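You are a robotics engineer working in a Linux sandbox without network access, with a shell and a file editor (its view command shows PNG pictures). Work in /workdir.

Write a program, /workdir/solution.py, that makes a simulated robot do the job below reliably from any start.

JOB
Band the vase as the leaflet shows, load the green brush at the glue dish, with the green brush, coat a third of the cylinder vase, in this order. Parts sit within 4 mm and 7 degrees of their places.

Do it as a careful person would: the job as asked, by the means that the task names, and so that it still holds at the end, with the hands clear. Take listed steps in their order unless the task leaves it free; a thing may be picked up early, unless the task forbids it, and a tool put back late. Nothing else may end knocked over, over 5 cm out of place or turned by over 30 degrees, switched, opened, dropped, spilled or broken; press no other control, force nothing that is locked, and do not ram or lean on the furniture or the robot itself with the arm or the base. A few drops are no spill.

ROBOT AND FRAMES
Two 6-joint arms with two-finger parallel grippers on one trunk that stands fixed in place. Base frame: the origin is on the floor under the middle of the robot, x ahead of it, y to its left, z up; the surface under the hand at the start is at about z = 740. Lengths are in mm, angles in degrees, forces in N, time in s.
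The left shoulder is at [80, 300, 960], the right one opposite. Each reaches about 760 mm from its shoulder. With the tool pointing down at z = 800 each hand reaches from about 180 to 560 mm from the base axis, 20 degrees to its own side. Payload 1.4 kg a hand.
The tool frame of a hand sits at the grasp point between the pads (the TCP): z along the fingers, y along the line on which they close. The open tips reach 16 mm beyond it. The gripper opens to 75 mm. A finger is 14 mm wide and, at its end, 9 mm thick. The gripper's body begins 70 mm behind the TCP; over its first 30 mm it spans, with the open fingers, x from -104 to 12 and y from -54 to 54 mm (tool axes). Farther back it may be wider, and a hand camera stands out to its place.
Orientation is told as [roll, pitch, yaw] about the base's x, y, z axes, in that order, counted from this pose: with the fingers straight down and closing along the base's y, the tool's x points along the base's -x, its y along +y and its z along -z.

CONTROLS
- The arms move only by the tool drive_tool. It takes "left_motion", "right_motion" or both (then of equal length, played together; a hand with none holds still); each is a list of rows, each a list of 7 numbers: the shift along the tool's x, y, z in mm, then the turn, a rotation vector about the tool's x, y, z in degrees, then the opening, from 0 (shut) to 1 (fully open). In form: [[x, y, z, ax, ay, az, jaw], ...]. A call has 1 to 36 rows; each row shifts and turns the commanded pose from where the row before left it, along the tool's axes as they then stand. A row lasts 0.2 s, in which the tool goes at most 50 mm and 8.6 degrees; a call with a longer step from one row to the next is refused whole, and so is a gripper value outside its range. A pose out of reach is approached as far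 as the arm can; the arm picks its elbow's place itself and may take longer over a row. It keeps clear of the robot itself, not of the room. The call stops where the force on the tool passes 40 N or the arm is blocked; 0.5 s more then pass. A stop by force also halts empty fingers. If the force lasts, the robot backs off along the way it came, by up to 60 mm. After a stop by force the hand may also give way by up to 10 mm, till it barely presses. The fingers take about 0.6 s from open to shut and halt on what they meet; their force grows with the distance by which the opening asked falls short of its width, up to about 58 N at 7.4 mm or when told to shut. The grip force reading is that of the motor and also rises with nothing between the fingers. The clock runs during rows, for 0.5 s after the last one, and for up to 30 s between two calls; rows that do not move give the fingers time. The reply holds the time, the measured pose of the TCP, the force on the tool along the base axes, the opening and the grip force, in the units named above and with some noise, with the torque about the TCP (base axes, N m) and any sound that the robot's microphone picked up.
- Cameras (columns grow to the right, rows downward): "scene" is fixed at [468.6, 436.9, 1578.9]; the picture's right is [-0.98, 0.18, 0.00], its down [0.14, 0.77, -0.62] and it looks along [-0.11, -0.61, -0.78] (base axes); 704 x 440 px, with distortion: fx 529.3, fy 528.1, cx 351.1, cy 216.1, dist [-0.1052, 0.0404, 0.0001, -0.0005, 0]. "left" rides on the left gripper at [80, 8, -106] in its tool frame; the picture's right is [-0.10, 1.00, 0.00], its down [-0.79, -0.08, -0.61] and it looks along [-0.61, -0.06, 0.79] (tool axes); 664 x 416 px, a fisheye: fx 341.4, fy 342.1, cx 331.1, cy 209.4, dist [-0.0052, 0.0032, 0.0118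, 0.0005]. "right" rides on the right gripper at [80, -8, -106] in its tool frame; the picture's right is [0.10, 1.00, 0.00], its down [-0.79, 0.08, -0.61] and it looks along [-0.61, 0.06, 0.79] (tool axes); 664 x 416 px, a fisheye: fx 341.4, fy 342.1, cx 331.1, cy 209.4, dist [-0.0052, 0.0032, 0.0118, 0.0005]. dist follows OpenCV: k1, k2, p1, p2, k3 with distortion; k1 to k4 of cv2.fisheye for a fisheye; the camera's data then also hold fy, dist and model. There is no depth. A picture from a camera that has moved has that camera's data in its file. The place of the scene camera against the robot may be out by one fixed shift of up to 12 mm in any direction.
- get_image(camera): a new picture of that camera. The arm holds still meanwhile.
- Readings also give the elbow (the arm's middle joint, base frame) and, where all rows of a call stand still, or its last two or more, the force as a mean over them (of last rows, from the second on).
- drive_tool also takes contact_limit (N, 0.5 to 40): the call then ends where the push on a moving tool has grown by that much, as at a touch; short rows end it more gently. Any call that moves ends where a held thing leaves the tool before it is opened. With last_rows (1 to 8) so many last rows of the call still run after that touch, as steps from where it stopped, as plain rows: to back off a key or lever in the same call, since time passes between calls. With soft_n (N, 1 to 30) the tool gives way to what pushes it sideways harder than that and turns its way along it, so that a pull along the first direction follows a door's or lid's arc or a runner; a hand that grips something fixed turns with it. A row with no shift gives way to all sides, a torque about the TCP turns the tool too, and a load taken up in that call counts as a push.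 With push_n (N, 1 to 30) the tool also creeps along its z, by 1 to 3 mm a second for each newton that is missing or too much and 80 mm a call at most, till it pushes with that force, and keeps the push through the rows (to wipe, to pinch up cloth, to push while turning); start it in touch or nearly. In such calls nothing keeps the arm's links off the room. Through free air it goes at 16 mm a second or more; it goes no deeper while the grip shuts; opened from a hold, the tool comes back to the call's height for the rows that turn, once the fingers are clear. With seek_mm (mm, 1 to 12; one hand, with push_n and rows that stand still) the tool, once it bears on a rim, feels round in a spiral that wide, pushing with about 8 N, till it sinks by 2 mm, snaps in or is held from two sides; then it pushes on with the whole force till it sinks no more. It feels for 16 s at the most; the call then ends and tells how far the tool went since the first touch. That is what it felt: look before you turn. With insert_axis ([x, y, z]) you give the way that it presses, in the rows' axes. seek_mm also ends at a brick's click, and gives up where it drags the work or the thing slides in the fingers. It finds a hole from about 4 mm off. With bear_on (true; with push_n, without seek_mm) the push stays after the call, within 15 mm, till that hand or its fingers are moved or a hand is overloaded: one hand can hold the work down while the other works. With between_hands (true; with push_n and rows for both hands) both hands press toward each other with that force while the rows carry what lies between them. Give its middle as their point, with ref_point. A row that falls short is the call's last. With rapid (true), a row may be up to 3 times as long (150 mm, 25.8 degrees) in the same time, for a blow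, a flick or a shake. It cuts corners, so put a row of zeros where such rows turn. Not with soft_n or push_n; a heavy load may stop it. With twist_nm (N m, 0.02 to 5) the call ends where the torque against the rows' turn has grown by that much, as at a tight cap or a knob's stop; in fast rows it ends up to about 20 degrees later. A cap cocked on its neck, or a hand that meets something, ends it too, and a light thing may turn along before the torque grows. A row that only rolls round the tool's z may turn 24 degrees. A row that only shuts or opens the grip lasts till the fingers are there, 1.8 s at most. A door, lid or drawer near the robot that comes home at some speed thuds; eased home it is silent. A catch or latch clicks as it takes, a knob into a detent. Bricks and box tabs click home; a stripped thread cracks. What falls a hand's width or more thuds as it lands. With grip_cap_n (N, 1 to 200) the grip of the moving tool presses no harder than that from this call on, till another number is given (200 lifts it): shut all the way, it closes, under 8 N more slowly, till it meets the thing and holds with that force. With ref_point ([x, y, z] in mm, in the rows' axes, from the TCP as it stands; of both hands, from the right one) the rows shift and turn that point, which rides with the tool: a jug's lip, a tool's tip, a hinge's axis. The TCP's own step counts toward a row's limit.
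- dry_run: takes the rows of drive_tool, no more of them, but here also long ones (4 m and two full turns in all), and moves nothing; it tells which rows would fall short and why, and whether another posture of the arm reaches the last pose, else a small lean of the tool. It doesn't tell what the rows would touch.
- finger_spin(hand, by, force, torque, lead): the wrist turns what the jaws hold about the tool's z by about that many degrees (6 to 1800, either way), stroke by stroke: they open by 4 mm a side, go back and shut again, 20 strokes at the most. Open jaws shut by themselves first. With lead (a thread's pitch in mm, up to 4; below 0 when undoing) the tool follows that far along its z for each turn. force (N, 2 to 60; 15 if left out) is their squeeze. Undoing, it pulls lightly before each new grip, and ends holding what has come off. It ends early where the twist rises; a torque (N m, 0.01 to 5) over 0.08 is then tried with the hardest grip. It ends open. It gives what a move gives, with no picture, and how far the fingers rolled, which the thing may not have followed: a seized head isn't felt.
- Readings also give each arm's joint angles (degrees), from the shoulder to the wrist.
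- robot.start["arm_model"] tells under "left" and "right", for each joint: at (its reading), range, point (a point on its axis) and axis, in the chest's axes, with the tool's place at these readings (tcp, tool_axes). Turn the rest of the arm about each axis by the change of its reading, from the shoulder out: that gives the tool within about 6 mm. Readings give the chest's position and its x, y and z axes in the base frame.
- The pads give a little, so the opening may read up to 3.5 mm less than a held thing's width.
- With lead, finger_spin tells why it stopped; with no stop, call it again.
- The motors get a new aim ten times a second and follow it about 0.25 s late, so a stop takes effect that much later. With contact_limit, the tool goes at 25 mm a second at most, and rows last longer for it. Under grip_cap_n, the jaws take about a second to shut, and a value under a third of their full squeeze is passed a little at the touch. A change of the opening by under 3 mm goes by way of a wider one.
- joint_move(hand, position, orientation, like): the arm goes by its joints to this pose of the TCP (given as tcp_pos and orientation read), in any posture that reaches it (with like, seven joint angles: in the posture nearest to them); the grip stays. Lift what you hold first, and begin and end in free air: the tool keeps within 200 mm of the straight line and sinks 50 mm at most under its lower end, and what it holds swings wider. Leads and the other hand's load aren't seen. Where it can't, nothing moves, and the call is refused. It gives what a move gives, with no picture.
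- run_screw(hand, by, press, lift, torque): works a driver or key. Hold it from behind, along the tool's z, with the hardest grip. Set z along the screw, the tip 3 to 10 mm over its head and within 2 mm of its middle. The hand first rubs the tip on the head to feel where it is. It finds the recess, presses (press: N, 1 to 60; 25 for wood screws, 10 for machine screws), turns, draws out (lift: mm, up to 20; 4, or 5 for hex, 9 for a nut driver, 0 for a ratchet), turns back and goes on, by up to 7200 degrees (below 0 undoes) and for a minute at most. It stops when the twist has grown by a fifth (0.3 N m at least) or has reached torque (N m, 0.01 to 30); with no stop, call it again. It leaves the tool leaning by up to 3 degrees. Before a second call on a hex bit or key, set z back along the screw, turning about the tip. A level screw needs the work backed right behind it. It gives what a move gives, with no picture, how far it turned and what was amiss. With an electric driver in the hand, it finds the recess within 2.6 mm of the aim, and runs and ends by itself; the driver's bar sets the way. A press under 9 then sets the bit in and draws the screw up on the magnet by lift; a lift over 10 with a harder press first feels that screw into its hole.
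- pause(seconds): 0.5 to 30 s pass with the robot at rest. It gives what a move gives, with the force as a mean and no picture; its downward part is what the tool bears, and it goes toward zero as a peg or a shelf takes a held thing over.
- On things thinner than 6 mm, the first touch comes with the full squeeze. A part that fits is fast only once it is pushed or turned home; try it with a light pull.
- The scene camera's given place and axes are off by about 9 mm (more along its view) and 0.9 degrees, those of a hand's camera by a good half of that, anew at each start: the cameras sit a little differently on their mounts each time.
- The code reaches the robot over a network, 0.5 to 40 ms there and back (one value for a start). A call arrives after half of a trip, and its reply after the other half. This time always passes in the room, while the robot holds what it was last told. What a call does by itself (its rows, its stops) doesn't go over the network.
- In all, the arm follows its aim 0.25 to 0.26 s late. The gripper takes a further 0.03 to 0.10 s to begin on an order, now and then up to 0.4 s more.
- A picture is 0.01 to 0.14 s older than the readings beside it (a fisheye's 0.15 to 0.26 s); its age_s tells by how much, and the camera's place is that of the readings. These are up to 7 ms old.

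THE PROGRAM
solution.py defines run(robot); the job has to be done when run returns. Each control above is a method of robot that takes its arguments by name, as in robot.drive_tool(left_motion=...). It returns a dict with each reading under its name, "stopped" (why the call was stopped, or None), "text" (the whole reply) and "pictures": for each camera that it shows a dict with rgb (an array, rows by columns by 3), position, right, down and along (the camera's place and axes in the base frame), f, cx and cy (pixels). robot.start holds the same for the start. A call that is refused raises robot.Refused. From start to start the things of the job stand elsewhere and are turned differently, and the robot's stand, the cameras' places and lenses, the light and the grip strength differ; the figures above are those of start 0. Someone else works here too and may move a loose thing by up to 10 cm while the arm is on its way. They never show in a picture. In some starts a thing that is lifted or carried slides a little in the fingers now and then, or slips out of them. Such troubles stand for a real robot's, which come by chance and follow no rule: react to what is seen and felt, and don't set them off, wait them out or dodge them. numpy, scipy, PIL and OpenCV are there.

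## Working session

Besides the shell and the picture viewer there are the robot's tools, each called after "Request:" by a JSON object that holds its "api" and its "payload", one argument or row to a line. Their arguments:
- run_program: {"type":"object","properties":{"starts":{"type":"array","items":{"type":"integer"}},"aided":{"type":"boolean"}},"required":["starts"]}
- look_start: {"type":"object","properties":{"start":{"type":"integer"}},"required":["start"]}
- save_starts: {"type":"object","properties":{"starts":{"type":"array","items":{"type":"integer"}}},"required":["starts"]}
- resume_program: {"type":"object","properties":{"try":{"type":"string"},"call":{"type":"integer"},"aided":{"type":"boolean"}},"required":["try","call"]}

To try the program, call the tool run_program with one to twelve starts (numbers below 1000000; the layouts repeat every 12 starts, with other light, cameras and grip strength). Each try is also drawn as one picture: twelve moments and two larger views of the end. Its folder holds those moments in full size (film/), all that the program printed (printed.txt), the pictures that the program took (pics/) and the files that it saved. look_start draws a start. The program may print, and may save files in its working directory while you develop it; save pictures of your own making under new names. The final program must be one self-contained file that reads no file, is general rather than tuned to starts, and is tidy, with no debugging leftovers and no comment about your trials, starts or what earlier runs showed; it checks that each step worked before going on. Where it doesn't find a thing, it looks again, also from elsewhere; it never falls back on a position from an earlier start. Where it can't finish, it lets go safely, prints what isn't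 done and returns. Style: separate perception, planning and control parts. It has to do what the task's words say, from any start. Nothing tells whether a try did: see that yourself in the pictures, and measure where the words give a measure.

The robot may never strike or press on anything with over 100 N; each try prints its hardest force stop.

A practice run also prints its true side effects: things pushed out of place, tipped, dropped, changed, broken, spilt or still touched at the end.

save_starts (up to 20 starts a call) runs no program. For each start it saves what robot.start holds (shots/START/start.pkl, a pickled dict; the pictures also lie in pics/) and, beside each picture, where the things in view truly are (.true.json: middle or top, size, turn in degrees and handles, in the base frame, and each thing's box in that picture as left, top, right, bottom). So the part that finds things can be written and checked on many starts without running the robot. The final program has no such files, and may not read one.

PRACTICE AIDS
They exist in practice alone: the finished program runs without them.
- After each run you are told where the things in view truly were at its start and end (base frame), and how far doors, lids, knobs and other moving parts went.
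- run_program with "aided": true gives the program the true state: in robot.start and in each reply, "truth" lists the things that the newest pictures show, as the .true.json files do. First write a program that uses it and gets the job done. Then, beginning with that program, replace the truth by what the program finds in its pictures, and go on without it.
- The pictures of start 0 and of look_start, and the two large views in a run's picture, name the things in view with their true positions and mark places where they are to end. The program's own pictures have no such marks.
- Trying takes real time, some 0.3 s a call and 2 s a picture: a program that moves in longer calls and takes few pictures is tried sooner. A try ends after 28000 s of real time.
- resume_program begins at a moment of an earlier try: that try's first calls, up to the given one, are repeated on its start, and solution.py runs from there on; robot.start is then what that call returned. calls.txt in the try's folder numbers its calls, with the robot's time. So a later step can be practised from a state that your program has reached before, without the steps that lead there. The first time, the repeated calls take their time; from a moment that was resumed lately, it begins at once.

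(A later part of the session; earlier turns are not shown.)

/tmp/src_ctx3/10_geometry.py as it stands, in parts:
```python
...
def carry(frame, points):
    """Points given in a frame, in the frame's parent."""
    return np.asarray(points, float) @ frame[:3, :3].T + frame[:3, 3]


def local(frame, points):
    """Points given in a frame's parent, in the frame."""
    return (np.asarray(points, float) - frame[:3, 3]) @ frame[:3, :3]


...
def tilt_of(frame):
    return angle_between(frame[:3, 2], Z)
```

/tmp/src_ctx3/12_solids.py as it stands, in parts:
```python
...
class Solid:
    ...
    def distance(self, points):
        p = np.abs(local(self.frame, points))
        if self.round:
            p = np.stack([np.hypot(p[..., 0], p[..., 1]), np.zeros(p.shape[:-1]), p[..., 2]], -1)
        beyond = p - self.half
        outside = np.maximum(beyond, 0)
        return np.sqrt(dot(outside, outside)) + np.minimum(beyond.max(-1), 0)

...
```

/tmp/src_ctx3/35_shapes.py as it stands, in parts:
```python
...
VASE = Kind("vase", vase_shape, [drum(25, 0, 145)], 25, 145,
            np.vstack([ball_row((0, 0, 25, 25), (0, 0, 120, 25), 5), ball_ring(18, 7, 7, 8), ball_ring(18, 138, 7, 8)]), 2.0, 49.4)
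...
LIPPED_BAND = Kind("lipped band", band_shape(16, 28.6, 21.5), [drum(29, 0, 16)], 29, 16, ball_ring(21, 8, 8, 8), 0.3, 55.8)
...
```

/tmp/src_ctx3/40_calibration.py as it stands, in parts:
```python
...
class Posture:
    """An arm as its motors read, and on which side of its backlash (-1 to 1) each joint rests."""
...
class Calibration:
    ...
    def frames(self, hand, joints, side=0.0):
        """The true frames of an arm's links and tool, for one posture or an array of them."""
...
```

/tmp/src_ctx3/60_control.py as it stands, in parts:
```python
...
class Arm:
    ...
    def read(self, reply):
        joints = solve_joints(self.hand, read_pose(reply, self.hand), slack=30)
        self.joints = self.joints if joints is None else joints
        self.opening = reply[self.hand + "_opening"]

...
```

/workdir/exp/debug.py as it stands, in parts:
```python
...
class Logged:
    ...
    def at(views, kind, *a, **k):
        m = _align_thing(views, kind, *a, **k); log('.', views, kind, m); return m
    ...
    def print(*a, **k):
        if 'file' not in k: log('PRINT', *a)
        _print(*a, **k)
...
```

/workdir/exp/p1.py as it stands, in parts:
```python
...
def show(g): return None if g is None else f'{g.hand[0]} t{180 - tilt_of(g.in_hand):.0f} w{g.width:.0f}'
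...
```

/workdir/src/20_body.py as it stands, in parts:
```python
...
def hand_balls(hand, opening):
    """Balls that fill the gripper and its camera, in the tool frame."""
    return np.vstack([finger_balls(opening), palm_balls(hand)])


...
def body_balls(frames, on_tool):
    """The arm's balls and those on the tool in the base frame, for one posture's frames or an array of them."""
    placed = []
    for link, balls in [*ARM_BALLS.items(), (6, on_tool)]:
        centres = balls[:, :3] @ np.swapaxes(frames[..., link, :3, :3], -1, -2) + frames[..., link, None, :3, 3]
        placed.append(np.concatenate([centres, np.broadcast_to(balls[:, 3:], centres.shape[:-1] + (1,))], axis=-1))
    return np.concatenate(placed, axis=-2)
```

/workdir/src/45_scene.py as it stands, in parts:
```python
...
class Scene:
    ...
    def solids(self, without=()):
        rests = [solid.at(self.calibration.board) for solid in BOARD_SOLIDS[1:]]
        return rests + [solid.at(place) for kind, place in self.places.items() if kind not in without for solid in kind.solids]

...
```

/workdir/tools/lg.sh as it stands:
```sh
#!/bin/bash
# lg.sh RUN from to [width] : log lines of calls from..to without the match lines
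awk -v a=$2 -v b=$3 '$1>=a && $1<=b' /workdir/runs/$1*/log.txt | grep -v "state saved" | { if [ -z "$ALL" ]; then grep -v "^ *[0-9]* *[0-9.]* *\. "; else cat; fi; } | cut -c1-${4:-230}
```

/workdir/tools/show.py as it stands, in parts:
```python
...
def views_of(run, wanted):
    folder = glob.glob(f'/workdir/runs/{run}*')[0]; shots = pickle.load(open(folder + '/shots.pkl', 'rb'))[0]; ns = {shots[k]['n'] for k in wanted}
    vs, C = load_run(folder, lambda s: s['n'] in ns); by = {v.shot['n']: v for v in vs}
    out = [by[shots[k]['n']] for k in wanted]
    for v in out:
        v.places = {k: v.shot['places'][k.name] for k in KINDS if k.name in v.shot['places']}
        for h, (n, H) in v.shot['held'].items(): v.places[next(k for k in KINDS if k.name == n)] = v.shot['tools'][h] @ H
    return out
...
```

```bash
cd /workdir; cat src/56_brushwork.py; tools/lg.sh 038_start86 612 626 200 | grep -v "RAW\|not matched"
```

```text
# ======================================================================================
# Planning: how to hold the brush, dip it and stroke with it
# ======================================================================================

PAINTER, HELPER = "left", "right"
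PEN_TILT, PEN_STATION = 80.0, -62.0
END_ON_SPREAD = (1.5, 1.0, 0.0, 1.5, 3.0, 2.0)


def pen_grasps():
    """The painter's grasps: near the handle's end, with the brush nearly along the fingers and its flat face toward them."""
    poses = [pose(turn((PEN_TILT - 180) * Y) @ turn(roll * X), -3 * X) @ pose(position=-PEN_STATION * X) for roll in (90, -90)]
    return [Grasp(in_hand, (3.5, 11.0), 0.0, 40.0, PAINTER, 70.0, END_ON_SPREAD, True) for in_hand in poses]


def sits_as_pen(in_hand, opening):
    """Whether the handle still lies between the pads about as it was taken. One that has wandered far soon falls."""
    along, across, middle = in_hand[:3, 0], in_hand[:3, 1], in_hand[:3, 3]
    at_pads = middle + (8 - middle[2]) / along[2] * along
    pivot = heading((along[2], -along[0])) - (90 - PEN_TILT)
    return opening > 5.7 and -12 < at_pads[0] < 5 and -8 < pivot < 10 and abs(across[1]) < math.sin(50 * RAD)


def sunk_fingers(board, tool, opening, margin):
    """How far the fingertips are under the ground, which is the board's top within a margin around it, and how low they reach."""
    finger = FINGER_CORNERS + opening / 2 * Y
    corners = carry(tool, np.vstack([finger, finger * (1, -1, 1)]))
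    ground = np.where(beyond_board(board, corners)[0] < margin, BOARD_Z, TABLE_Z)
    return max((ground - corners[:, 2]).max(), 0), corners[:, 2].min()


CENTRED = [(34.0, 0, 4), (25.0, 0, 4), (19.0, 0, 4)]
OFF_CENTRE = [(25.0, side * aside, margin) for side in (-1, 1) for aside, margin in ((6, 4), (8.5, 3), (9.5, 1))]


def cross_grasps(scene, hand, place, space_for, ways=CENTRED + OFF_CENTRE, count=8):
    """The few easiest grasps across its handle with which a hand can take the brush from a place.

    Each way is an opening, how far aside of the handle it is centred, and the margin kept to the board's edge."""
    board, options, grasps = scene.calibration.board, [], []
    for (opening, aside, margin), station, flip, tilt in itertools.product(ways, (10, 22, -2, 32, -18, -35), (180, 0), (-8, 5, 18, 30, 42, 54)):
        rotation, handle = tool_rotation(heading(place[:3, 0]) + flip, tilt), carry(place, station * X)
        handle[2] = max(handle[2], on_ground(board, handle[None])[0, 2] + HANDLE_RADIUS)
        tool = pose(rotation, handle + rotation @ (0, aside, -4))
        rise, lowest = sunk_fingers(board, tool, opening, margin)
        if handle[2] - (lowest + rise) > 3.5:
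            dislike = (34 - opening) / 1.5 + abs(aside) + 6 * (4 - margin) + abs(station - 12) / 4 + abs(tilt - 15) / 8 + 3 * (flip == 0)
            options.append(Grasp(inverse(shifted(tool, max(rise - 1.5, 0) * Z)) @ place, (6.0, 14.0), dislike, opening, hand))
    spaces = {opening: space_for(hand, [BRUSH], opening) for opening, _, _ in ways}
    for grasp in sorted(options, key=lambda grasp: grasp.dislike):
        if len(grasps) == count and grasp.dislike > grasps[-1].dislike:
            break
        tool = place @ inverse(grasp.in_hand)
        grasp.dislike += spaces[grasp.opening].effort([tool, backed_off(tool, 60), shifted(tool, LIFT * Z)], grace=FINGER_GRACE)
        if grasp.dislike < math.inf:
            grasps = sorted([*grasps, grasp], key=lambda grasp: grasp.dislike)[:count]
    return grasps


def brush_places(scene, home=None):
    """Places to lay the brush: at its home or beside that, on its rests, and on free parts of the board."""
    board = scene.calibration.board

    def room_at(place):
        points = carry(place, BRUSH.balls[:, :3])
        level = np.ptp(on_ground(board, points)[:, 2]) == 0
        return level * min(solid.distance(points).min() for solid in scene.solids([BRUSH]))

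    def lying_at(points, yaws):
        return list(lying(on_ground(board, points) + HANDLE_RADIUS * Z, yaws))

    places = []
    if home is not None:
        beside = home[:3, 3] + np.outer((15, -15, 30, -30), np.cross(Z, home[:3, 0]))
        places += [home] + [place for place in lying_at(beside, [heading(home[:3, 0])]) if room_at(place) > 15]
    places += [spun(board @ BRUSH_ON_RESTS, yaw) for yaw in (0, 180)]
    free = lying_at(carry(board, level_grid((-140, -70), (141, 71), 35.0, 0).reshape(-1, 3)), np.arange(0, 360, 30))
    free = [place for place in free if room_at(place) > 25 and reach_from(HELPER, place[:3, 3]) < 520]
    return places + sorted(free, key=lambda place: -min(room_at(place), 70) + length(place[:3, 3] - board[:3, 3]) / 10)[:24]


def unrolled(brush, up):
    """The brush's frame, turned about its length till its z is as near to a direction as can be."""
    along = brush[:3, 0]
    across = unit(np.cross(up, along))
    return pose(np.c_[along, across, np.cross(along, across)], brush[:3, 3])


def laying_pose(in_hand, place):
    """The tool's pose that holds the brush along a place, with the fingers leaning to neither side."""
    return unrolled(place, Z) @ inverse(unrolled(in_hand, -Z - X))


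def plan_laying(space, in_hand, opening, places):
    """The brush's pose from which a hand can let it go onto the first of some places; or None.

    Where the hand has no room to hold it flat, its bristles touch down first."""
    tip = pose(position=BRUSH_TIP * X)
    for slope, place in itertools.product((0, 20, 28), places):
        brush = unrolled(place, Z) @ tip @ pose(turn(slope * Y), slope / 3 * Z) @ inverse(tip)
        rise = max(sunk_fingers(space.calibration.board, laying_pose(in_hand, brush), opening, 4)[0] - 1.5, 0)
        tool = laying_pose(in_hand, shifted(brush, rise * Z))
        if rise < 6 and space.effort([tool, backed_off(tool, 60), shifted(tool, LIFT * Z)], grace=FINGER_GRACE) < math.inf:
            return shifted(brush, rise * Z)
    return None


def drop_risk(board, brush):
    """How bad it would be if the brush slipped out at a pose: it should fall no great way, and well inside the table's near edge."""
    _, inward, height = local(board, brush[:3, 3])
    return height / 15 + max(-30 - inward, 0) / 3


def plan_handover(held, grasps, space_for):
    """A pose of the brush at which it can pass from one grasp to one of some others, and that one; or None."""
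    spaces = {hand: space_for(hand, [BRUSH], 12) for hand in HANDS}
    board, rng, options = spaces[PAINTER].calibration.board, np.random.default_rng(0), []
    for grasp in itertools.islice(itertools.cycle(grasps), 6000):
        yaw, slope, roll, *place = rng.uniform((-110, -20, -180, -300, -130, 60), (20, 50, 180, 100, 80, 300))
        frame = pose(turn(yaw * Z) @ turn(slope * Y) @ turn(roll * X), carry(board, place))
        margin = 20.0
        for each, share in itertools.product((held, grasp), (0, 1)):
            if margin > 5:
                joints = solve_joints(each.hand, backed_off(frame @ inverse(each.in_hand), share * each.stand_off))
                margin = min(margin, 0 if joints is None else joint_margins(joints).min())
        if margin > 5 and min(solid.distance(carry(frame, BRUSH.balls[:, :3])).min() for solid in spaces[PAINTER].solids + spaces[PAINTER].ground) > 40:
            options.append((drop_risk(board, frame) - margin, frame, grasp))

    def effort(frame, grasp):
        total = grasp.dislike + drop_risk(board, frame)
        for one, other in ((held, grasp), (grasp, held)):
            joints, tool = spaces[other.hand].joints_for(frame @ inverse(other.in_hand)), frame @ inverse(one.in_hand)
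            if joints is None or total == math.inf:
                return math.inf
            space = replace(spaces[one.hand], on_tool=hand_balls(one.hand, one.opening), other_arm=spaces[other.hand].balls_at(joints))
            total += space.effort([tool, backed_off(tool, one.stand_off)], least_gap=18)
        return total

    efforts = [(effort(*option[1:]), *option[1:]) for option in sorted(options, key=lambda option: option[0])[:300]]
    least, frame, grasp = min(efforts, key=lambda entry: entry[0], default=(math.inf, None, None))
    return (frame, grasp) if least < math.inf else None


def tip_frame(in_hand):
    """The frame of the brush's tip in the painter's tool frame: x along the brush, z up the bristles' width."""
    width = in_hand[:3, 1]
    return unrolled(in_hand @ pose(position=BRUSH_TIP * X), width * np.sign(-width[0]))


def pointing(tip, yaw, slope, roll=0.0):
    return pose(turn(yaw * Z) @ turn(slope * Y) @ turn(roll * X), tip)


def brush_space(space, in_hand):
    """The painter's room where the bristles are meant to touch."""
    return replace(space, on_tool=np.vstack([hand_balls(PAINTER, 8), carry_balls(in_hand, BRUSH.balls[:-3])]))


def plan_showing(painter, helper, in_hand):
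    """A pose of the brush's tip, and the helper's posture from which its camera faces the flat of the bristles; or None."""
    board, options = painter.calibration.board, []
    for x, y, z, yaw, slope in itertools.product(range(-220, 61, 70), (-70, 0, 70), (110, 170, 230, 290), range(-84, -11, 18), (12, 26)):
        tip = pointing(carry(board, (x, y, z)), yaw, slope)
        options.append((drop_risk(board, tip @ pose(position=-BRUSH_TIP * X)) + painter.effort([tip @ inverse(tip_frame(in_hand))], 30), tip))
    for _, tip in sorted((option for option in options if option[0] < math.inf), key=lambda option: option[0]):
        space = replace(helper, other_arm=painter.balls_at(painter.joints_for(tip @ inverse(tip_frame(in_hand)))))
        for joints in viewpoints(space, carry(tip, -70 * X), 250, 18, heading(tip[:3, 1]), leeway=16):
            eye = (helper.tool_at(joints) @ helper.calibration.mount[HELPER])[:3, 3]
            sights = np.linspace(eye, carry(tip, np.outer(range(0, -221, -20), X)), 20)
            if min(solid.distance(sights).min() for solid in helper.solids) > 10 and not helper.setbacks_near(joints):
                return tip, joints
    return None


DISH_FLOOR, ABOVE_DISH = 2.0, 45.0
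BRUSH_PROFILE = np.vstack([np.linspace((0, 0, -10), (-28, 0, -10), 5), np.linspace((-35, 0, -8.6), (-62, 0, -4.8), 5),
                           np.linspace((-72, 0, -5.5), (-130, 0, -5.5), 6), [(0, 0, 10)]])


def room_in_dish(points):
    """How far points in the dish's frame are from its wall: inside of it or above it."""
    beyond = np.abs(points[:, :2]) - (GLUE_HALF - GLUE_CORNER)
    inside = GLUE_CORNER - np.linalg.norm(np.maximum(beyond, 0), axis=1) - np.minimum(beyond.max(1), 0)
    return np.maximum(inside - 4, points[:, 2] - DISH_HEIGHT).min()


def plan_dip(space, in_hand, dish):
    """The pose of the brush's tip, in the dish's frame, with its lower corner on the floor; or None."""
    space = replace(space, solids=[solid for solid in space.solids if solid.distance(carry(dish, 10 * Z)) > 0])
    options = []
    for swing, slope in itertools.product(range(-60, 61, 10), range(22, 63, 5)):
        yaw = bearing_from(PAINTER, dish[:3, 3]) + swing - heading(dish[:3, 0])
        corners = [pointing(along * direction(yaw) + DISH_FLOOR * Z, yaw, slope) for along in range(-10, 41, 5)]
        tip = max((corner @ pose(position=BRUSH_HALF_WIDTH * Z) for corner in corners), key=lambda tip: room_in_dish(carry(tip, BRUSH_PROFILE)))
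        room = room_in_dish(carry(tip, BRUSH_PROFILE))
        if room > 1:
            tool = dish @ tip @ inverse(tip_frame(in_hand))
            options.append((brush_space(space, in_hand).effort([tool, shifted(tool, ABOVE_DISH * Z)]) + 3 * max(9 - room, 0) + slope / 10, tip))
    least, tip = min(options, key=lambda option: option[0], default=(math.inf, None))
    return tip if least < math.inf else None


STRIPE = 12
STROKE_TOP, STROKE_BOTTOM = 120.0, 42.0
ANGLES_OF_ATTACK = [*itertools.product((14, 25, 36), (8, 18, 30, 42)), (50, 8), (50, 18)]
SKID = 0.3


@dataclass
class Stroke:
    """A stripe down the vase between its bands. The brush meets the glass at the grazing angle, whose sign tells from which side."""
    azimuth: float
    grazing: float
    slope: float
    effort: float = math.inf

    def tool(self, in_hand, vase, height, gap, back=0.0):
        """The tool's pose with the tip at a height on the vase and a gap from it, drawn back from there along the brush.

        The tip's edge lies along the glass, with its upper and its lower end pressed a little harder from stripe to stripe.
        Pressed on, the tip skids some way round the vase, so it is aimed short of its stripe."""
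        aim = self.azimuth - SKID * self.grazing
        tip = carry(vase, height * Z) + (VASE.radius + gap) * direction(aim)
        yaw = aim + math.copysign(90, self.grazing) + self.grazing
        roll = math.atan(math.sin(self.slope * RAD) * math.tan(self.grazing * RAD)) / RAD + (4 if self.azimuth // STRIPE % 2 else -4)
        return pointing(tip, yaw, self.slope, roll) @ pose(position=-back * X) @ inverse(tip_frame(in_hand))

    def pressing(self, in_hand, vase, height, harder):
        """The tool's pose that presses the tip on. High up the vase gives way; lower down the wrist has to, which it does sideways."""
        sideways = 1 + 4.5 * (STROKE_TOP - height) / (STROKE_TOP - STROKE_BOTTOM) + harder
        return self.tool(in_hand, vase, height, -4 - sideways, sideways * abs(math.sin(self.grazing * RAD)))

    def way_out(self, in_hand, vase, height):
        return [self.tool(in_hand, vase, height, 10), self.tool(in_hand, vase, height, 18, 45)]


def plan_stroke(space, in_hand, vase, azimuth):
    """The easiest stroke down a stripe; its effort is infinite where there is none."""
    space, strokes = brush_space(space, in_hand), []
    for (grazing, slope), side in itertools.product(ANGLES_OF_ATTACK, (-1, 1)):
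        stroke = Stroke(azimuth, side * grazing, slope)
        ends = [stroke.tool(in_hand, vase, height, gap, back) for gap, back in ((-10, 0), (18, 45)) for height in (STROKE_TOP, STROKE_BOTTOM)]
        stroke.effort = space.effort(ends, least_gap=8) + max(25 - grazing, 3 * (grazing - 25)) / 6 + slope / 5
        strokes.append(stroke)
    return min(strokes, key=lambda stroke: stroke.effort)


def plan_sweep(space, in_hand, vase, offset):
    """The azimuths of the stripes that the brush can reach, in their order round the vase from the side that faces away from the painter."""
    far_side = bearing_from(PAINTER, vase[:3, 3]) // STRIPE * STRIPE + offset
    return [azimuth for azimuth in far_side + np.arange(0, 360, STRIPE) if plan_stroke(space, in_hand, vase, azimuth).effort < math.inf]

 612 1396.5   go left <416.5,133.0,928.3 t56.5 y176> = None err [-0.81 -0.1   1.25  0.   -0.09 -0.08] q [-20.  -5. 139. -12. 101. -15.]
 613 1396.5   look left V178 glas:[525.0, -76.0, 780.0]t0 cyli:[526.0, -76.0, 870.0]t0 gree:[468.0, 100.0, 904.0]t95
 613 1396.5   in_hand (V178) brush <415.7,132.9,929.5 t56.6 y176> <-13.3,0.7,62.0 t87.1 y175> (1.50 1.00 0.00 1.50 3.00 2.00) = <-13.6,0.6,62.0 t86.8 y175>
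 615 1400.3   look right V179
 615 1400.3   in_hand (V179) brush <415.7,132.8,929.4 t56.6 y176> <-13.6,0.6,62.0 t86.8 y175> (3.00 0.30 5.00 0.30 4.00 1.00) = <-15.0,0.9,61.9 t86.2 y175> cpu1.2
 615 1400.3   bristle_tint = -0.06
 616 1405.3   go right <275.0,-320.0,985.0 t0.0 y180> = None err [ 0.2   0.19 -0.33  0.08  0.04 -0.1 ] q [ -5.  -3. 107.  76.  89.  -8.]
 617 1405.3   look left V180 glas:[525.0, -76.0, 780.0]t0 cyli:[526.0, -76.0, 870.0]t0 gree:[467.0, 100.0, 904.0]t95
 617 1405.3   in_hand (V180) brush <415.6,132.7,929.3 t56.6 y176> <-15.0,0.9,61.9 t86.2 y175> (1.50 1.00 0.00 1.50 3.00 2.00) = <-13.0,0.6,62.1 t86.2 y177>
 617 1405.3  examine = -0.06
 617 1405.3  refill Coat -0.06 = True {share:0.34 sweeps:2 harder:0.00 to_do:(162.00 174.00 186.00 198.00 210.00 222.00 234.00 246.00) unreckoned:() strokes_left:10 dipped:False dry:-0.90 full:-0.06 s
 617 1405.3 > brush_stripe
 618 1410.0  go left <489.4,154.0,983.2 t62.8 y107> = None err [ 1.11  1.82 -2.37  0.37 -0.1   0.2 ] q [ -3.  39.  64.  76. 152.  76.]
 619 1410.0  look left V181 glas:[525.0, -76.0, 780.0]t0 cyli:[526.0, -76.0, 870.0]t0 gree:[490.0, 89.0, 962.0]t102
 619 1410.0  confirm (V181) vase [4.  4.  3.  0.5 0.5 0. ] = True <528.3,-71.1,799.7 t1.5 y0>
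 619 1410.0  in_hand (V181) brush <490.5,155.8,980.9 t62.4 y107> <-13.0,0.6,62.1 t86.2 y177> (1.50 1.00 0.00 1.50 3.00 2.00) = <-10.8,1.2,62.3 t86.2 y175>
 620 1414.1  slide left (<496.3,102.5,970.5 t64.0 y111> <509.8,96.4,970.6 t64.0 y111>) 40 = None err [-1.06  0.1  -0.54 -0.16  0.53 -0.04] q [-10.  43.  61.  62. 153.  60.]
 620 1414.1  PRESS 162.00 25 18 120.00 sunk 3.36 z 120.01 az 163.93
 621 1417.2  slide left (<514.6,98.2,893.2 t64.0 y111>) 40 = None err [-7.41 -1.46 -3.66 -0.19  2.09 -0.26] q [ -9.  47.  73.  49. 154.  60.]
 621 1417.2  PRESS 162.00 25 18 42.00 sunk -0.03 z 39.70 az 165.64
 622 1419.8  slide left (<497.0,104.4,892.5 t64.0 y111> <490.2,150.6,906.4 t64.0 y111>) 70 = None err [ 0.46  0.91 -1.05 -0.06  0.08  0.25] q [ -3.  42.  76.  60. 154.  74.]
 622 1419.8 > brush_stripe
 623 1422.9  go left <442.0,143.9,948.1 t74.6 y156> = None err [ 0.57  0.38 -1.9   0.04 -0.06  0.11] q [ -1.  21. 109.  20. 162.  32.]
 624 1422.9  look left V182 glas:[526.0, -76.0, 780.0]t0 cyli:[526.0, -76.0, 870.0]t0 gree:[456.0, 77.0, 940.0]t90
 624 1422.9  confirm (V182) vase [4.  4.  3.  0.5 0.5 0. ] = True <528.0,-67.3,800.8 t0.7 y0>
 624 1422.9  in_hand (V182) brush <442.6,144.3,946.2 t74.6 y156> <-10.8,1.2,62.3 t86.2 y175> (1.50 1.00 0.00 1.50 3.00 2.00) = <-8.1,1.3,62.5 t82.9 y174> cpu1.6
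 624 1422.9 > take_brush
 624 1422.9  > pass_to_helper (<403.0,-83.8,771.0 t0.0 y-89> <403.0,-83.8,771.0 t0.0 y91> <485.2,-199.3,753.4 t0.0 y0> <485.2,-199.3,753.4 t0.0 y180> <485.8,-234.3,753.4 t0.0 y0> <485.8,-234.3,753.4 t
 624 1422.9   cross_grasps = (Grasp(right tilt5 [1.99 0.   3.83] off60 open34) Grasp(right tilt8 [ 1.98 -0.    4.28] off60 open34) Grasp(right tilt5 [1.99 0.   3.83] off60 open25))
 624 1422.9   > hand_over left (Grasp(right tilt5 [1.99 0.   3.83] off60 open34) Grasp(right tilt8 [ 1.98 -0.    4.28] off60 open34) Grasp(right tilt5 [1.99 0.   3.83] off60 open25))
 624 1422.9    plan_handover = (<467.5,94.5,887.1 t62.9 y-62> Grasp(right tilt5 [1.99 0.   3.83] off60 open34)) cpu7.3
 625 1438.0    go left <444.4,138.6,925.7 t55.3 y-151> = None err [ 0.29  0.26 -0.22 -0.42 -0.18 -0.19] q [ -2.  23. 112.  16. 140. -57.]
 626 1438.0    look left V183 glas:[526.0, -76.0, 780.0]t0 cyli:[526.0, -76.0, 870.0]t0 gree:[473.0, 93.0, 883.0]t39
 626 1438.0    in_hand (V183) brush <444.7,138.9,925.5 t55.8 y-151> <-8.1,1.3,62.5 t82.9 y174> (1.50 1.00 0.00 1.50 3.00 2.00) = <-15.4,0.1,61.8 t83.3 y179>
 626 1438.0    > close_on brush Grasp(right tilt5 [1.99 0.   3.83] off60 open34) arr(6, 6)
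```

```bash
cd /workdir; export OMP_NUM_THREADS=1; sed -n 1,40p tools/dry.py; cat src/60_control.py src/40_calibration.py
```

```text
"""Kinematic dry run of the whole job with perfect perception. dry.py STATE [seed]"""
import sys, os, glob; os.chdir('/tmp')
exec(open(os.environ.get('SOL', '/workdir/solution.py')).read()); R=type('R',(),dict(count=0,t=0,truth={}))()
class Dummy: pass
CALLS=[0]; NOTES=[]
def follow(self, path, speed=210.0, free=True): self.goal = self.joints = path[-1].copy(); self.side = np.zeros(6); CALLS[0] += 1
Arm.follow = follow
Arm.wait = lambda s, rows=2: None
def grip(s, opening): s.jaw = opening; s.opening = opening if opening else float(np.mean(s.grasp.widths))
Arm.grip = grip
def wiggle(s, j, a): s.joints = s.joints.copy(); s.joints[j] = a
Arm.wiggle = wiggle
def ts(s, a): s.joints = s.joints.copy(); s.joints[1] += a
Arm.turn_shoulder = ts
Worker.look = lambda s, camera, learn=True: Dummy()
Scene.confirm = lambda s, v, k, spread=None: True
Scene.in_hand = lambda s, v, k, tool, guess, spread: guess
Scene.from_aside = lambda s, v, p, k, guess, spread: (v, guess)
def check_seat(s, v, k, *a): s.places[k] = s.places[SEATS[k].base] @ pose(position=SEATS[k].rest * Z); s.seated.add(k); return True
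Scene.check_seat = check_seat
def measure(s, views, tool, doubt):
    part = tool @ s.seen['left'][0]; base = s.scene.places[s.seat.base]
    return carry(base, s.seat.mouth * Z) - part[:3, 3], turn_between(part[:3, 2], base[:3, 2])
Approach.measure = measure
GLUE=[0.0]; JOB=[None]
def bristle_tint(view, brush): return -0.9 + (0 if JOB[0].coat.dry is None else 0.87 * (1 - 0.172 * 0.085 * len(JOB[0].coat.unreckoned)) * GLUE[0])
_dip = Painter.dip
def dip(s): _dip(s); GLUE[0] = 1
Painter.dip = dip
def note(*a): NOTES.append(' '.join(map(brief, a)))
def wrap_(owner, name, f):
    g = owner[name] if isinstance(owner, dict) else getattr(owner, name)
    def h(*a, **k):
        t = time.process_time(); r = g(*a, **k); f(r, time.process_time() - t, *a); return r
    owner.__setitem__(name, h) if isinstance(owner, dict) else setattr(owner, name, h)
G = globals()
wrap_(Builder, 'take', lambda r, t, s, k, g: note('take', k.name[:4], g.hand[0], f't{180 - tilt_of(g.in_hand):.0f} o{g.opening:.0f} d{g.dislike:.0f}'))
wrap_(Builder, 'set_down', lambda r, t, s, *a: note('set'))
wrap_(Builder, 'watch', lambda r, t, s, h, p, *a: note(f'watch d{length((s.tool(h) @ s.calibration.mount[h])[:3,3] - p):.0f}'))
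wrap_(G, 'plan_handover', lambda r, t, *a: note('hand', None if r is None else local(JOB[0].calibration.board, r[0][:3, 3]).round(), f'{t:.0f}s'))
# ======================================================================================
# Control: one arm
# ======================================================================================

ROW_TIME, ROW_SHIFT, ROW_TURN, ROWS_PER_CALL = 0.2, 49.0, 8.4, 36
JOINT_SPEED = np.array([40.0, 30.0, 30.0, 45.0, 45.0, 45.0])
FRICTION = np.array([0.38, 0.0, 0.8, 0.55, 0.62, 0.68])
FRICTION_PER_NM = np.array([0.0, 0.165, 0.0, 0.0, 0.0, 0.0])
RESTING_LEAD = 0.3
LIMIT_RESERVE = np.array([2.0, 2.0, 4.0, 1.2, 3.0, 2.0])
JOINT_GIVE = np.array([0.72, 0.72, 0.72, 5.7, 5.7, 5.7])
SHOULDER, SHOULDER_LAG = 1, 0.45


class Setback(Exception):
    """A step has not gone as planned."""


class Arm:
    """Drives one arm. Its joints stick, so the command has to lead each of them by its friction."""

    def __init__(self, robot, hand, listeners):
        self.robot, self.hand, self.listeners = robot, hand, listeners
        self.joints = self.opening = None
        self.read(robot.start)
        self.command = self.joints
        self.jaw = FULL_OPENING
        self.side = np.zeros(6)
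        self.bias = np.zeros(6)
        self.extra_friction = np.zeros(6)
        self.held = self.in_hand = self.grasp = None
        self.goal, self.shunned = self.joints, []
        listeners.append(self.read)

    @property
    def posture(self):
        return Posture(self.hand, self.joints, self.side, self.opening)

    @property
    def angles(self):
        """The joints' angles as they would read without backlash."""
        return self.joints - BACKLASH * self.side

    def read(self, reply):
        joints = solve_joints(self.hand, read_pose(reply, self.hand), slack=30)
        self.joints = self.joints if joints is None else joints
        self.opening = reply[self.hand + "_opening"]

    def friction(self, joints):
        return FRICTION + self.extra_friction + FRICTION_PER_NM * np.abs(gravity_torques(link_frames(self.hand, joints)))

    def offset(self, joints):
        """How far the command has to stand from a posture to hold it, with the load in the hand."""
        if self.held is None:
            return self.bias
        frames = link_frames(self.hand, joints)
        levers = joint_jacobian(frames, self.held.middle(frames[6] @ self.in_hand))[2] / RAD / 1000
        return self.bias + JOINT_GIVE * self.held.weight * levers

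    def rows(self, commands):
        """Rows of drive_tool that pass through these postures, and the posture at the end of each."""
        rows, ends, last = [], [], self.command
        for command in np.clip(commands, JOINT_LOW - LIMIT_RESERVE, JOINT_HIGH + LIMIT_RESERVE):
            whole = difference(tool_pose(self.hand, command), tool_pose(self.hand, last))
            count = math.ceil(1.02 * max(length(whole[:3]) / ROW_SHIFT, length(whole[3:]) / ROW_TURN, 0.1))
            for end in np.linspace(last, command, count + 1)[1:]:
                step = inverse(tool_pose(self.hand, last)) @ tool_pose(self.hand, end)
                rows.append([*step[:3, 3].tolist(), *turn_vector(step[:3, :3]).tolist(), self.jaw / FULL_OPENING])
                ends.append(end)
                last = end
        return rows, ends

    def play(self, commands):
        """Send postures to the robot as they are."""
        rows, ends = self.rows(commands)
        for first in range(0, len(rows), ROWS_PER_CALL):
            batch = slice(first, first + ROWS_PER_CALL)
            try:
                reply = self.robot.drive_tool(**{self.hand + "_motion": rows[batch]})
            except self.robot.Refused as refusal:
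                raise Setback(f"a move of the {self.hand} arm was refused: {refusal}") from refusal
            for listener in self.listeners:
                listener(reply)
            self.command = ends[batch][-1]
            if reply["stopped"] or "out of reach" in reply["text"]:
                self.take_over(reply)
                raise Setback(f"the {self.hand} arm stopped: {reply['stopped'] or 'it cannot go there'}")

    def take_over(self, reply):
        """Command the arm to where a reply has it, after the robot has changed the command on its own."""
        self.command = self.joints
        with contextlib.suppress(self.robot.Refused):
            self.read(self.robot.joint_move(hand=self.hand, position=reply[self.hand + "_tcp_pos"], orientation=reply[self.hand + "_orientation"]))

    def wait(self, rows=2):
        self.play([self.command] * rows)

    def timed(self, path, speed):
        """A posture for each row along a path, with a gentle start and end, and how each joint is turning there."""
        tools = tool_pose(self.hand, path)
        steps = np.array([difference(b, a) for a, b in zip(tools, tools[1:])])
        seconds = np.max([np.linalg.norm(steps[:, :3], axis=1) / speed, np.linalg.norm(steps[:, 3:], axis=1) / min(38, speed / 3),
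                          (np.abs(np.diff(path, axis=0)) / JOINT_SPEED).max(1)], axis=0)
        clock = np.r_[0, np.cumsum(seconds + 1e-6)]
        count = math.ceil(clock[-1] / ROW_TIME) + (2 if speed > 60 else 0)
        pace = np.minimum(np.minimum(np.arange(count), np.arange(count)[::-1]) + 1, 3 if speed > 60 else 1)
        times = np.r_[0, np.cumsum(pace)] / pace.sum() * clock[-1]
        postures = np.column_stack([np.interp(times, clock, angles) for angles in path.T])
        return postures[1:], np.tanh(np.diff(postures, axis=0) * (count / 0.2) * (pace.mean() / pace)[:, None])

    def follow(self, path, speed=210.0, free=True):
        """Move along a path of postures and come to rest at its end. A move in free air also teaches the arm's sag."""
        self.goal = path[-1]
        postures, turning = self.timed(path, speed)
        friction = self.friction(postures)
        commands = postures + [self.offset(joints) for joints in postures] + (friction + BACKLASH) * turning
        side = np.clip(self.side + turning.sum(0) * 0.5, -1, 1)
        self.side = np.where(np.abs(turning[-1]) > 0.5, np.sign(turning[-1]), side)
        take_up = path[0] + self.offset(path[0]) + 0.7 * friction[0] * turning[0]
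        goal = postures[-1] + BACKLASH * self.side
        self.play([take_up, *commands, commands[-1], goal + self.offset(goal) + RESTING_LEAD * friction[-1] * self.side])
        if free and np.abs(goal - self.joints).max() > 1.5:
            self.wait()
        elif free:
            short = (goal - self.joints) * (np.abs(turning[-1]) > 0.9)
            self.bias = self.bias + 0.5 * short
            self.extra_friction = self.extra_friction + 0.08 * short * self.side

    def wiggle(self, joints, angles):
        """Bring a few joints to their angles in spite of friction, by a swing about them that dies away."""
        centre, swing = self.command.copy(), np.zeros(6)
        centre[joints] = angles + self.offset(self.joints)[joints]
        swing[joints] = self.friction(self.joints)[joints]
        self.side = np.where(swing > 0, 0, self.side)
        self.play([centre + swing * size * (-1) ** k for k, size in enumerate(np.linspace(2.8, 1.0, 12))] + [centre] * 2)

    def turn_shoulder(self, angle):
        """Turn the shoulder alone, slowly, while friction holds the other joints still."""
        lead = math.copysign(self.friction(self.joints)[SHOULDER], angle)
        start = self.joints[SHOULDER] + self.offset(self.joints)[SHOULDER] + lead
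        end = start + angle + math.copysign(SHOULDER_LAG, angle)
        angles = np.r_[np.linspace(start, end, math.ceil(abs(end - start) / 0.35) + 1), end, end - 0.7 * lead]
        commands = np.tile(self.command, (len(angles), 1))
        commands[:, SHOULDER] = angles
        self.side = np.where(np.arange(6) == SHOULDER, np.sign(angle), self.side)
        self.play(commands)

    def grip(self, opening):
        self.jaw = opening
        self.wait()



# ======================================================================================
# Perception: where the hands and cameras truly are
# ======================================================================================

BACKLASH = np.array([0.135, 0.04, 0.0, 0.07, 0.095, 0.2])
JOINT_FLEX = np.array([0.0, 0.0, -0.05, 0.5, 0.9, 0.0])
ARM_SPREAD = np.array([1.0, 1.0, 1.0, 2.0, 2.0, 2.8,        # the joints' zeros
                       0.0, 0.1, 0.15, 0.3, 0.3, 0.0,       # their flex, per N m
                       1.0, 1.0, 1.0, 0.35, 0.35, 0.35,     # the camera on its mount
                       5.0, 4.0, 3.0, 0.4, 0.6, 0.1]) + 1e-3  # the arm on the trunk
SCENE_SPREAD = np.array([9.0, 9.0, 10.0, 0.6, 0.6, 0.6])
POSTURE_SPREAD = np.array([0.6, 0.6, 0.6, 0.12, 0.12, 0.12])


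@dataclass
class Posture:
    """An arm as its motors read, and on which side of its backlash (-1 to 1) each joint rests."""
    hand: str
    joints: np.ndarray
    side: np.ndarray = field(default_factory=lambda: np.zeros(6))
    opening: float = FULL_OPENING


class Calibration:
    """A Kalman filter over the arms' hidden errors, the scene camera's, and the board's place."""
    PART = {"left": slice(0, 24), "right": slice(24, 48), "scene": slice(48, 54), "board": slice(54, 57)}

    def __init__(self):
        self.state = np.zeros(57)
        self.covariance = np.diag(np.r_[ARM_SPREAD, ARM_SPREAD, SCENE_SPREAD, 10, 10, 2.5] ** 2)
        self.mount = {hand: nominal_mount(hand) for hand in HANDS}
        self.mount_support = dict.fromkeys(HANDS, 0.0)
        self.board_settled = False

    @property
    def board(self):
        x, y, yaw = self.state[self.PART["board"]]
        return flat_pose(x, y, BOARD_Z, yaw)

    def frames(self, hand, joints, side=0.0):
        """The true frames of an arm's links and tool, for one posture or an array of them."""
        zeros, flex, mount, trunk = self.state[self.PART[hand]].reshape(4, 6)
        torques = gravity_torques(link_frames(hand, joints))
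        frames = link_frames(hand, joints + zeros + (JOINT_FLEX + flex) * torques - BACKLASH * side)
        foot = pose(position=(60, 300 * SIDE[hand], 960))
        frames[..., 6, :, :] = frames[..., 6, :, :] @ nudged(self.mount[hand], mount) @ inverse(self.mount[hand])
        return nudged(foot, trunk) @ inverse(foot) @ frames

    def tool(self, posture):
        return self.frames(posture.hand, posture.joints, posture.side)[6]

    def joints_for(self, hand, tool, side=np.zeros(6), slack=0.0):
        """The motor angles that truly put the tool at a pose, or None."""
        read = tool
        for _ in range(3):
            joints = solve_joints(hand, read, slack + 8)
            if joints is None:
                return None
            read = tool_pose(hand, joints) @ inverse(self.tool(Posture(hand, joints, side))) @ tool
        return solve_joints(hand, read, slack)

    def camera(self, view):
        """A camera's expected pose, and its step per unit of each number of the state."""
        posture, slopes = view.posture, np.zeros((6, len(self.state)))
        if posture is None:
            slopes[:, self.PART["scene"]] = np.eye(6)
            return nudged(view.given, self.state[self.PART["scene"]]), slopes
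        camera = self.tool(posture) @ self.mount[posture.hand]
        frames = link_frames(posture.hand, posture.joints)
        joints = joint_jacobian(frames, camera[:3, 3])
        slopes[:, self.PART[posture.hand]] = np.c_[joints, joints * gravity_torques(frames), np.kron(np.eye(2), frames[-1][:3, :3]),
                                                   transport(frames[0][:3, 3], camera[:3, 3])]
        return camera, slopes

    def find_mount(self, view, posture):
        """Learn where the camera sits on the hand from how it sees the fingers."""
        view.pose = nominal_mount(posture.hand)
        covariance = spread_about(pose(position=view.eye), (4.5, 3.5, 5.0, 0.3, 0.05, 0.3), pose())
        match = align([view], finger_shape(posture.hand, posture.opening), pose(), covariance, 900)
        if match.support > self.mount_support[posture.hand]:
            self.mount[posture.hand] = inverse(match.pose) @ view.pose
            self.mount_support[posture.hand] = match.support

    def learn(self, view):
        """Match the board in a view, update the state from it and set the view's true pose."""
        view.pose, slopes = self.camera(view)
        board = self.board
        about = transport(view.eye, board[:3, 3])
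        seeming = -about @ slopes
        seeming[[0, 1, 5], np.arange(54, 57)] = 1
        own = np.diag(POSTURE_SPREAD ** 2) * (view.posture is not None)
        expected = seeming @ self.covariance @ seeming.T + about @ own @ about.T
        loose = np.trace(expected[:3, :3]) > 40
        match = align([view], board_shape, board, expected * 1.5, 1500 if loose else 100)
        if match.support < 0.5 or match.seen < (70 if loose else 30):
            return False
        step = difference(match.pose, board)
        gain = np.linalg.solve(np.eye(6) + match.information @ expected / PIXEL_SPREAD ** 2, match.information / PIXEL_SPREAD ** 2)
        pull = np.linalg.solve(expected * 1.5 + 1e-6 * np.eye(6), step)
        pull = pull + gain @ (step - expected @ pull)
        if pull @ expected @ pull > 40:
            return False
        self.state = self.state + self.covariance @ seeming.T @ pull
        self.covariance = self.covariance - self.covariance @ seeming.T @ gain @ seeming @ self.covariance
        view.pose = nudged(self.camera(view)[0], -own @ about.T @ pull)
        return True

    def revise(self, view):
        """Set a view's pose by the board without learning from it. Tells whether the board was matched."""
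        before = self.state, self.covariance
        matched = self.learn(view)
        self.state, self.covariance = before
        return matched

    def expect_board(self, views):
        """Forget the board's place, and take it roughly from some views."""
        part, board = self.PART["board"], find_board(views)
        self.state[part] = *board[:2, 3], heading(board[:3, 0])
        self.covariance[part] = self.covariance[:, part] = 0
        self.covariance[part, part] = np.diag(np.square([25.0, 25.0, 3.5]))

    def settle_board(self, views):
        """Find the board's place from several views. It then counts as known, and all else is measured against it."""
        self.expect_board(views)
        before, outcomes = (self.state, self.covariance), []
        for first in range(len(views)):
            self.state, self.covariance = before
            outcomes.append((sum(self.learn(view) for view in views[first:] + views[:first]), self.state, self.covariance))
            if outcomes[-1][0] >= len(views) - 1:
                break
        _, self.state, covariance = max(outcomes, key=lambda outcome: outcome[0])
        across = covariance[:, self.PART["board"]]
        self.covariance = covariance - across @ np.linalg.solve(across[self.PART["board"]] + 1e-3 * np.eye(3), across.T)
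        self.board_settled = True
```

```bash
cd /workdir; export OMP_NUM_THREADS=1; cat > /tmp/c1.py <<'EOF'
exec(open('/workdir/tools/show.py').read().split("if __name__")[0])
v3, v4, v5 = views_of('038_start86', [183, 184, 185])
for v in (v4, v5):
    C = v.cal; P = Posture(**v.shot['postures']['right'])
    balls = body_balls(C.frames('right', P.joints), hand_balls('right', P.opening))
    for k in (VASE, LIPPED_BAND):
        d = k.solids[0].at(v.places[k]).distance(balls[:, :3]) - balls[:, 3]; i = d.argmin()
        print(k.name, d.min(), i, len(balls), balls[i], 'eye', v.eye, v.places[k][:3, 3], tilt_of(v.places[k]))
    T = v.shot['tools']['right']; print('vase top in tool', local(T, carry(v.places[VASE], 145 * Z)))
    print([ (t['name'], t['centre'], t['tilt']) for t in v.shot['truth'] or []])
import json
for l in open('/workdir/runs/038_start86/moves.jsonl'):
    m = json.loads(l)
    if 626 <= m['n'] <= 633: print(m)
EOF
python /tmp/c1.py; sed -n 620,640p runs/038_start86/calls.txt | cut -c1-200; python tools/show.py 038_start86 /tmp/a.png 1 100 184:::raw 185 186 187 2>&1 | tail -1
```

```text
vase -11.803830816934294 74 75 [508.96 -83.51 953.75  20.  ] eye [509.61 -82.2  958.42] [527.99 -67.34 800.83] 0.7419840871317182
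lipped band -14.807776000009941 74 75 [508.96 -83.51 953.75  20.  ] eye [509.61 -82.2  958.42] [527.3  -68.91 932.82] 0.7419840871317182
vase top in tool [ 88.14 -24.89 -93.02]
[('glass pedestal', [526.0, -76.0, 780.0], 0), ('cylinder vase', [531.0, -69.0, 873.0], 7), ('wide rhinestone band', [527.0, -74.0, 823.0], 2), ('lipped rhinestone band', [536.0, -62.0, 940.0], 7), ('green brush', [473.0, 93.0, 883.0], 39), ('glue dish', [498.0, 256.0, 753.0], 0), ('vase project board', [480.0, -97.0, 756.0], 0), ('vase leaflet', [785.0, 28.0, 873.0], 0)]
vase -27.626501856367366 74 75 [512.   -60.66 925.76  20.  ] eye [513.17 -59.05 931.3 ] [527.99 -67.34 800.83] 0.7419840871317182
lipped band -12.919268632025128 74 75 [512.   -60.66 925.76  20.  ] eye [513.17 -59.05 931.3 ] [527.3  -68.91 932.82] 0.7419840871317182
vase top in tool [  82.06  -26.02 -128.79]
[('glass pedestal', [526.0, -76.0, 780.0], 0), ('cylinder vase', [537.0, -61.0, 874.0], 17), ('wide rhinestone band', [528.0, -72.0, 827.0], 12), ('lipped rhinestone band', [550.0, -45.0, 938.0], 17), ('green brush', [473.0, 93.0, 883.0], 39), ('glue dish', [498.0, 256.0, 753.0], 0), ('vase project board', [480.0, -97.0, 756.0], 0), ('vase leaflet', [785.0, 28.0, 873.0], 0)]
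{'n': 628, 'hand': 'right', 'speed': 210.0, 'free': True, 'held': None, 'start': [-4.993, -2.957, 106.962, 76.027, 88.702, -7.93], 'goal': [33.368, 33.344, 82.672, 27.419, 51.61, -71.293], 'got': [33.372, 33.181, 82.418, 27.486, 52.338, -71.741], 'side': [1.0, 1.0, -1.0, -1.0, -1.0, -1.0], 'turning': [1.0, 1.0, -1.0, -1.0, -1.0, -1.0], 'bias': [-0.298, -0.288, 0.078, -0.445, -0.079, -0.302], 'extra': [0.128, -0.008, 0.001, 0.314, 0.045, -0.125], 'command': [33.357, 33.543, 82.509, 26.644, 51.237, -71.962]}
{'n': 630, 'hand': 'right', 'speed': 60, 'free': True, 'held': None, 'start': [33.237, 33.141, 82.418, 27.556, 52.433, -71.541], 'goal': [34.667, 36.922, 82.03, 23.015, 51.458, -68.498], 'got': [34.91, 37.712, 81.198, 22.238, 51.346, -68.389], 'side': [1.0, 1.0, -1.0, -1.0, -1.0, 1.0], 'turning': [1.0, 1.0, -0.996, -1.0, -1.0, 1.0], 'bias': [-0.233, -0.186, 0.205, -0.514, -0.49, -0.178], 'extra': [0.138, 0.008, -0.019, 0.325, 0.111, -0.144], 'command': [34.724, 37.244, 82.001, 22.168, 50.653, -68.315]}
{'n': 632, 'hand': 'right', 'speed': 40, 'free': True, 'held': None, 'start': [34.775, 37.672, 81.198, 22.308, 51.441, -68.589], 'goal': [36.731, 41.422, 79.764, 18.864, 52.234, -65.761], 'got': [36.802, 41.08, 80.706, 19.075, 52.133, -65.359], 'side': [1.0, 1.0, -1.0, -1.0, 1.0, 1.0], 'turning': [1.0, 1.0, -1.0, -1.0, 0.999, 1.0], 'bias': [-0.287, -0.561, 0.621, -0.161, -0.482, -0.132], 'extra': [0.129, -0.052, -0.086, 0.269, 0.11, -0.137], 'command': [36.732, 41.373, 80.171, 18.388, 52.066, -65.53]}
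{'n': 633, 'hand': 'right', 'speed': 20, 'free': False, 'held': None, 'start': [36.667, 41.04, 80.706, 19.145, 52.038, -65.559], 'goal': [36.731, 41.422, 79.764, 18.864, 52.234, -65.761], 'got': [36.819, 41.273, 80.042, 19.101, 52.294, -65.838], 'side': [1.0, 1.0, -1.0, -1.0, 1.0, -1.0], 'turning': [0.308, 0.957, -1.0, -0.887, 0.754, -0.765], 'bias': [-0.255, -0.37, 0.15, -0.301, -0.384, -0.233], 'extra': [0.135, -0.021, -0.01, 0.291, 0.125, -0.153], 'command': [36.765, 41.573, 79.677, 18.24, 52.169, -66.352]}
620 1414.1 s drive_tool
621 1417.2 s drive_tool
622 1419.8 s drive_tool
623 1422.9 s drive_tool
624 1422.9 s get_image
625 1438.0 s drive_tool
626 1438.0 s get_image
627 1439.7 s drive_tool
628 1444.7 s drive_tool
629 1444.7 s get_image
630 1446.8 s drive_tool
631 1446.8 s get_image
632 1449.0 s drive_tool
633 1450.5 s drive_tool
634 1451.6 s drive_tool
635 1452.8 s drive_tool
636 1455.5 s drive_tool
637 1459.3 s drive_tool
638 1459.3 s get_image
639 1467.2 s drive_tool
640 1467.3 s get_image
KeyError: ''
```

```bash
cd /workdir; grep -A0 "confirm (V1[345][0-9]) vase\|look left V1[345][0-9] glas" runs/038_start84/log.txt | cut -c1-150 | grep -v "^--" | sed -n 1,60p; ALL=1 tools/lg.sh 038_start88 244 255 150 | grep "wide band M\|check_seat" | awk '{print $(NF-6),$(NF-5),$(NF-4),$(NF-3),$(NF-2),$(NF-1),$NF}' | awk 'NR==1||NR==22||NR==42||/check_seat|=/' | head
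```

```text
 462 1043.8  look left V130 glas:[410.0, -246.0, 780.0]t0 cyli:[411.0, -245.0, 870.0]t0 gree:[488.0, 16.0, 883.0]t92
 466 1054.5  look left V132 glas:[410.0, -246.0, 780.0]t0 cyli:[411.0, -245.0, 870.0]t0 gree:[488.0, 16.0, 883.0]t92
 476 1073.8   look left V135 glas:[410.0, -246.0, 780.0]t0 cyli:[411.0, -245.0, 870.0]t0 gree:[492.0, 16.0, 874.0]t101
 480 1083.1   look left V137 glas:[410.0, -246.0, 780.0]t0 cyli:[411.0, -245.0, 870.0]t0 gree:[491.0, 16.0, 874.0]t100
 483 1093.5  look left V138 glas:[410.0, -246.0, 780.0]t0 cyli:[411.0, -245.0, 870.0]t0 gree:[513.0, -112.0, 935.0]t103
 483 1093.5  confirm (V138) vase [4.  4.  3.  0.5 0.5 0. ] = True <412.8,-248.6,797.1 t1.1 y0>
 487 1099.8  look left V139 glas:[410.0, -246.0, 780.0]t0 cyli:[411.0, -245.0, 870.0]t0 gree:[480.0, -98.0, 934.0]t76
 487 1099.8  confirm (V139) vase [4.  4.  3.  0.5 0.5 0. ] = True <412.6,-245.8,798.0 t0.4 y0>
 493 1112.2  look left V140 glas:[410.0, -246.0, 780.0]t0 cyli:[410.0, -246.0, 870.0]t0 gree:[466.0, -81.0, 939.0]t82
 493 1112.2  confirm (V140) vase [4.  4.  3.  0.5 0.5 0. ] = True <411.8,-248.4,797.1 t1.0 y0>
 498 1124.4  look left V141 glas:[410.0, -246.0, 780.0]t0 cyli:[410.0, -246.0, 870.0]t0 gree:[429.0, -77.0, 935.0]t64
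 498 1124.4  confirm (V141) vase [4.  4.  3.  0.5 0.5 0. ] = True <411.4,-248.7,797.1 t0.9 y0>
 503 1136.8  look left V142 glas:[410.0, -246.0, 780.0]t0 cyli:[410.0, -246.0, 870.0]t0 gree:[393.0, -80.0, 939.0]t89
 503 1136.8  confirm (V142) vase [4.  4.  3.  0.5 0.5 0. ] = True <412.3,-249.6,797.9 t0.3 y0>
 509 1150.3  look left V143 glas:[410.0, -246.0, 780.0]t0 cyli:[409.0, -246.0, 870.0]t0 gree:[361.0, -89.0, 957.0]t76
 509 1150.3  confirm (V143) vase [4.  4.  3.  0.5 0.5 0. ] = True <411.3,-246.5,799.1 t0.6 y-0>
 515 1163.0  look left V144 glas:[410.0, -246.0, 780.0]t0 cyli:[410.0, -247.0, 870.0]t0 gree:[339.0, -88.0, 960.0]t78
 515 1163.0  confirm (V144) vase [4.  4.  3.  0.5 0.5 0. ] = True <410.9,-245.7,799.7 t0.6 y-0>
 521 1177.6  look left V145 glas:[410.0, -246.0, 780.0]t0 cyli:[410.0, -247.0, 870.0]t0 gree:[322.0, -116.0, 994.0]t67
 521 1177.6  confirm (V145) vase [4.  4.  3.  0.5 0.5 0. ] = True <410.6,-248.5,799.7 t0.0 y-0>
 527 1191.4  look left V146 glas:[410.0, -246.0, 780.0]t0 cyli:[410.0, -247.0, 870.0]t0 gree:[289.0, -156.0, 993.0]t80
 527 1191.4  confirm (V146) vase [4.  4.  3.  0.5 0.5 0. ] = True <412.4,-251.7,797.1 t0.5 y-1>
 533 1204.7  look left V147 glas:[410.0, -246.0, 780.0]t0 cyli:[410.0, -247.0, 870.0]t0 gree:[277.0, -167.0, 993.0]t68
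 533 1204.7  confirm (V147) vase [4.  4.  3.  0.5 0.5 0. ] = True <414.3,-254.7,793.6 t0.9 y-2>
 538 1218.5  look left V148 glas:[410.0, -246.0, 780.0]t0 cyli:[411.0, -247.0, 870.0]t0 gree:[485.0, 17.0, 879.0]t90
 542 1228.1  look left V150 glas:[410.0, -246.0, 780.0]t0 cyli:[411.0, -247.0, 870.0]t0 gree:[484.0, 17.0, 879.0]t90
 553 1247.8   look left V153 glas:[410.0, -246.0, 780.0]t0 cyli:[411.0, -247.0, 870.0]t0 gree:[490.0, 15.0, 876.0]t91
 557 1257.6   look left V155 glas:[410.0, -246.0, 780.0]t0 cyli:[411.0, -247.0, 870.0]t0 gree:[490.0, 16.0, 876.0]t91
 560 1263.2  look left V156 glas:[410.0, -246.0, 780.0]t0 cyli:[411.0, -247.0, 870.0]t0 gree:[463.0, -73.0, 933.0]t97
 560 1263.2  confirm (V156) vase [4.  4.  3.  0.5 0.5 0. ] = False None
 572 1314.1  look left V159 glas:[410.0, -246.0, 780.0]t0 cyli:[411.0, -247.0, 870.0]t0 gree:[446.0, -72.0, 930.0]t101
 572 1314.1  confirm (V159) vase [4.  4.  3.  0.5 0.5 0. ] = True <413.8,-246.6,799.1 t0.5 y0>
vase 0.42 = True <418.3,-253.9,799.0 t0.7 y0>
wide band 0.42 = False None cpu1.6
V87) lipped band 0.42 = False None
wide band M(<419.2,-252.8,932.1 t6.0 y0> s0.22 n491)
wide band 0.42 = False None cpu5.9
0.42 = True <417.1,-252.7,931.0 t0.7 y0> cpu1.4
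```

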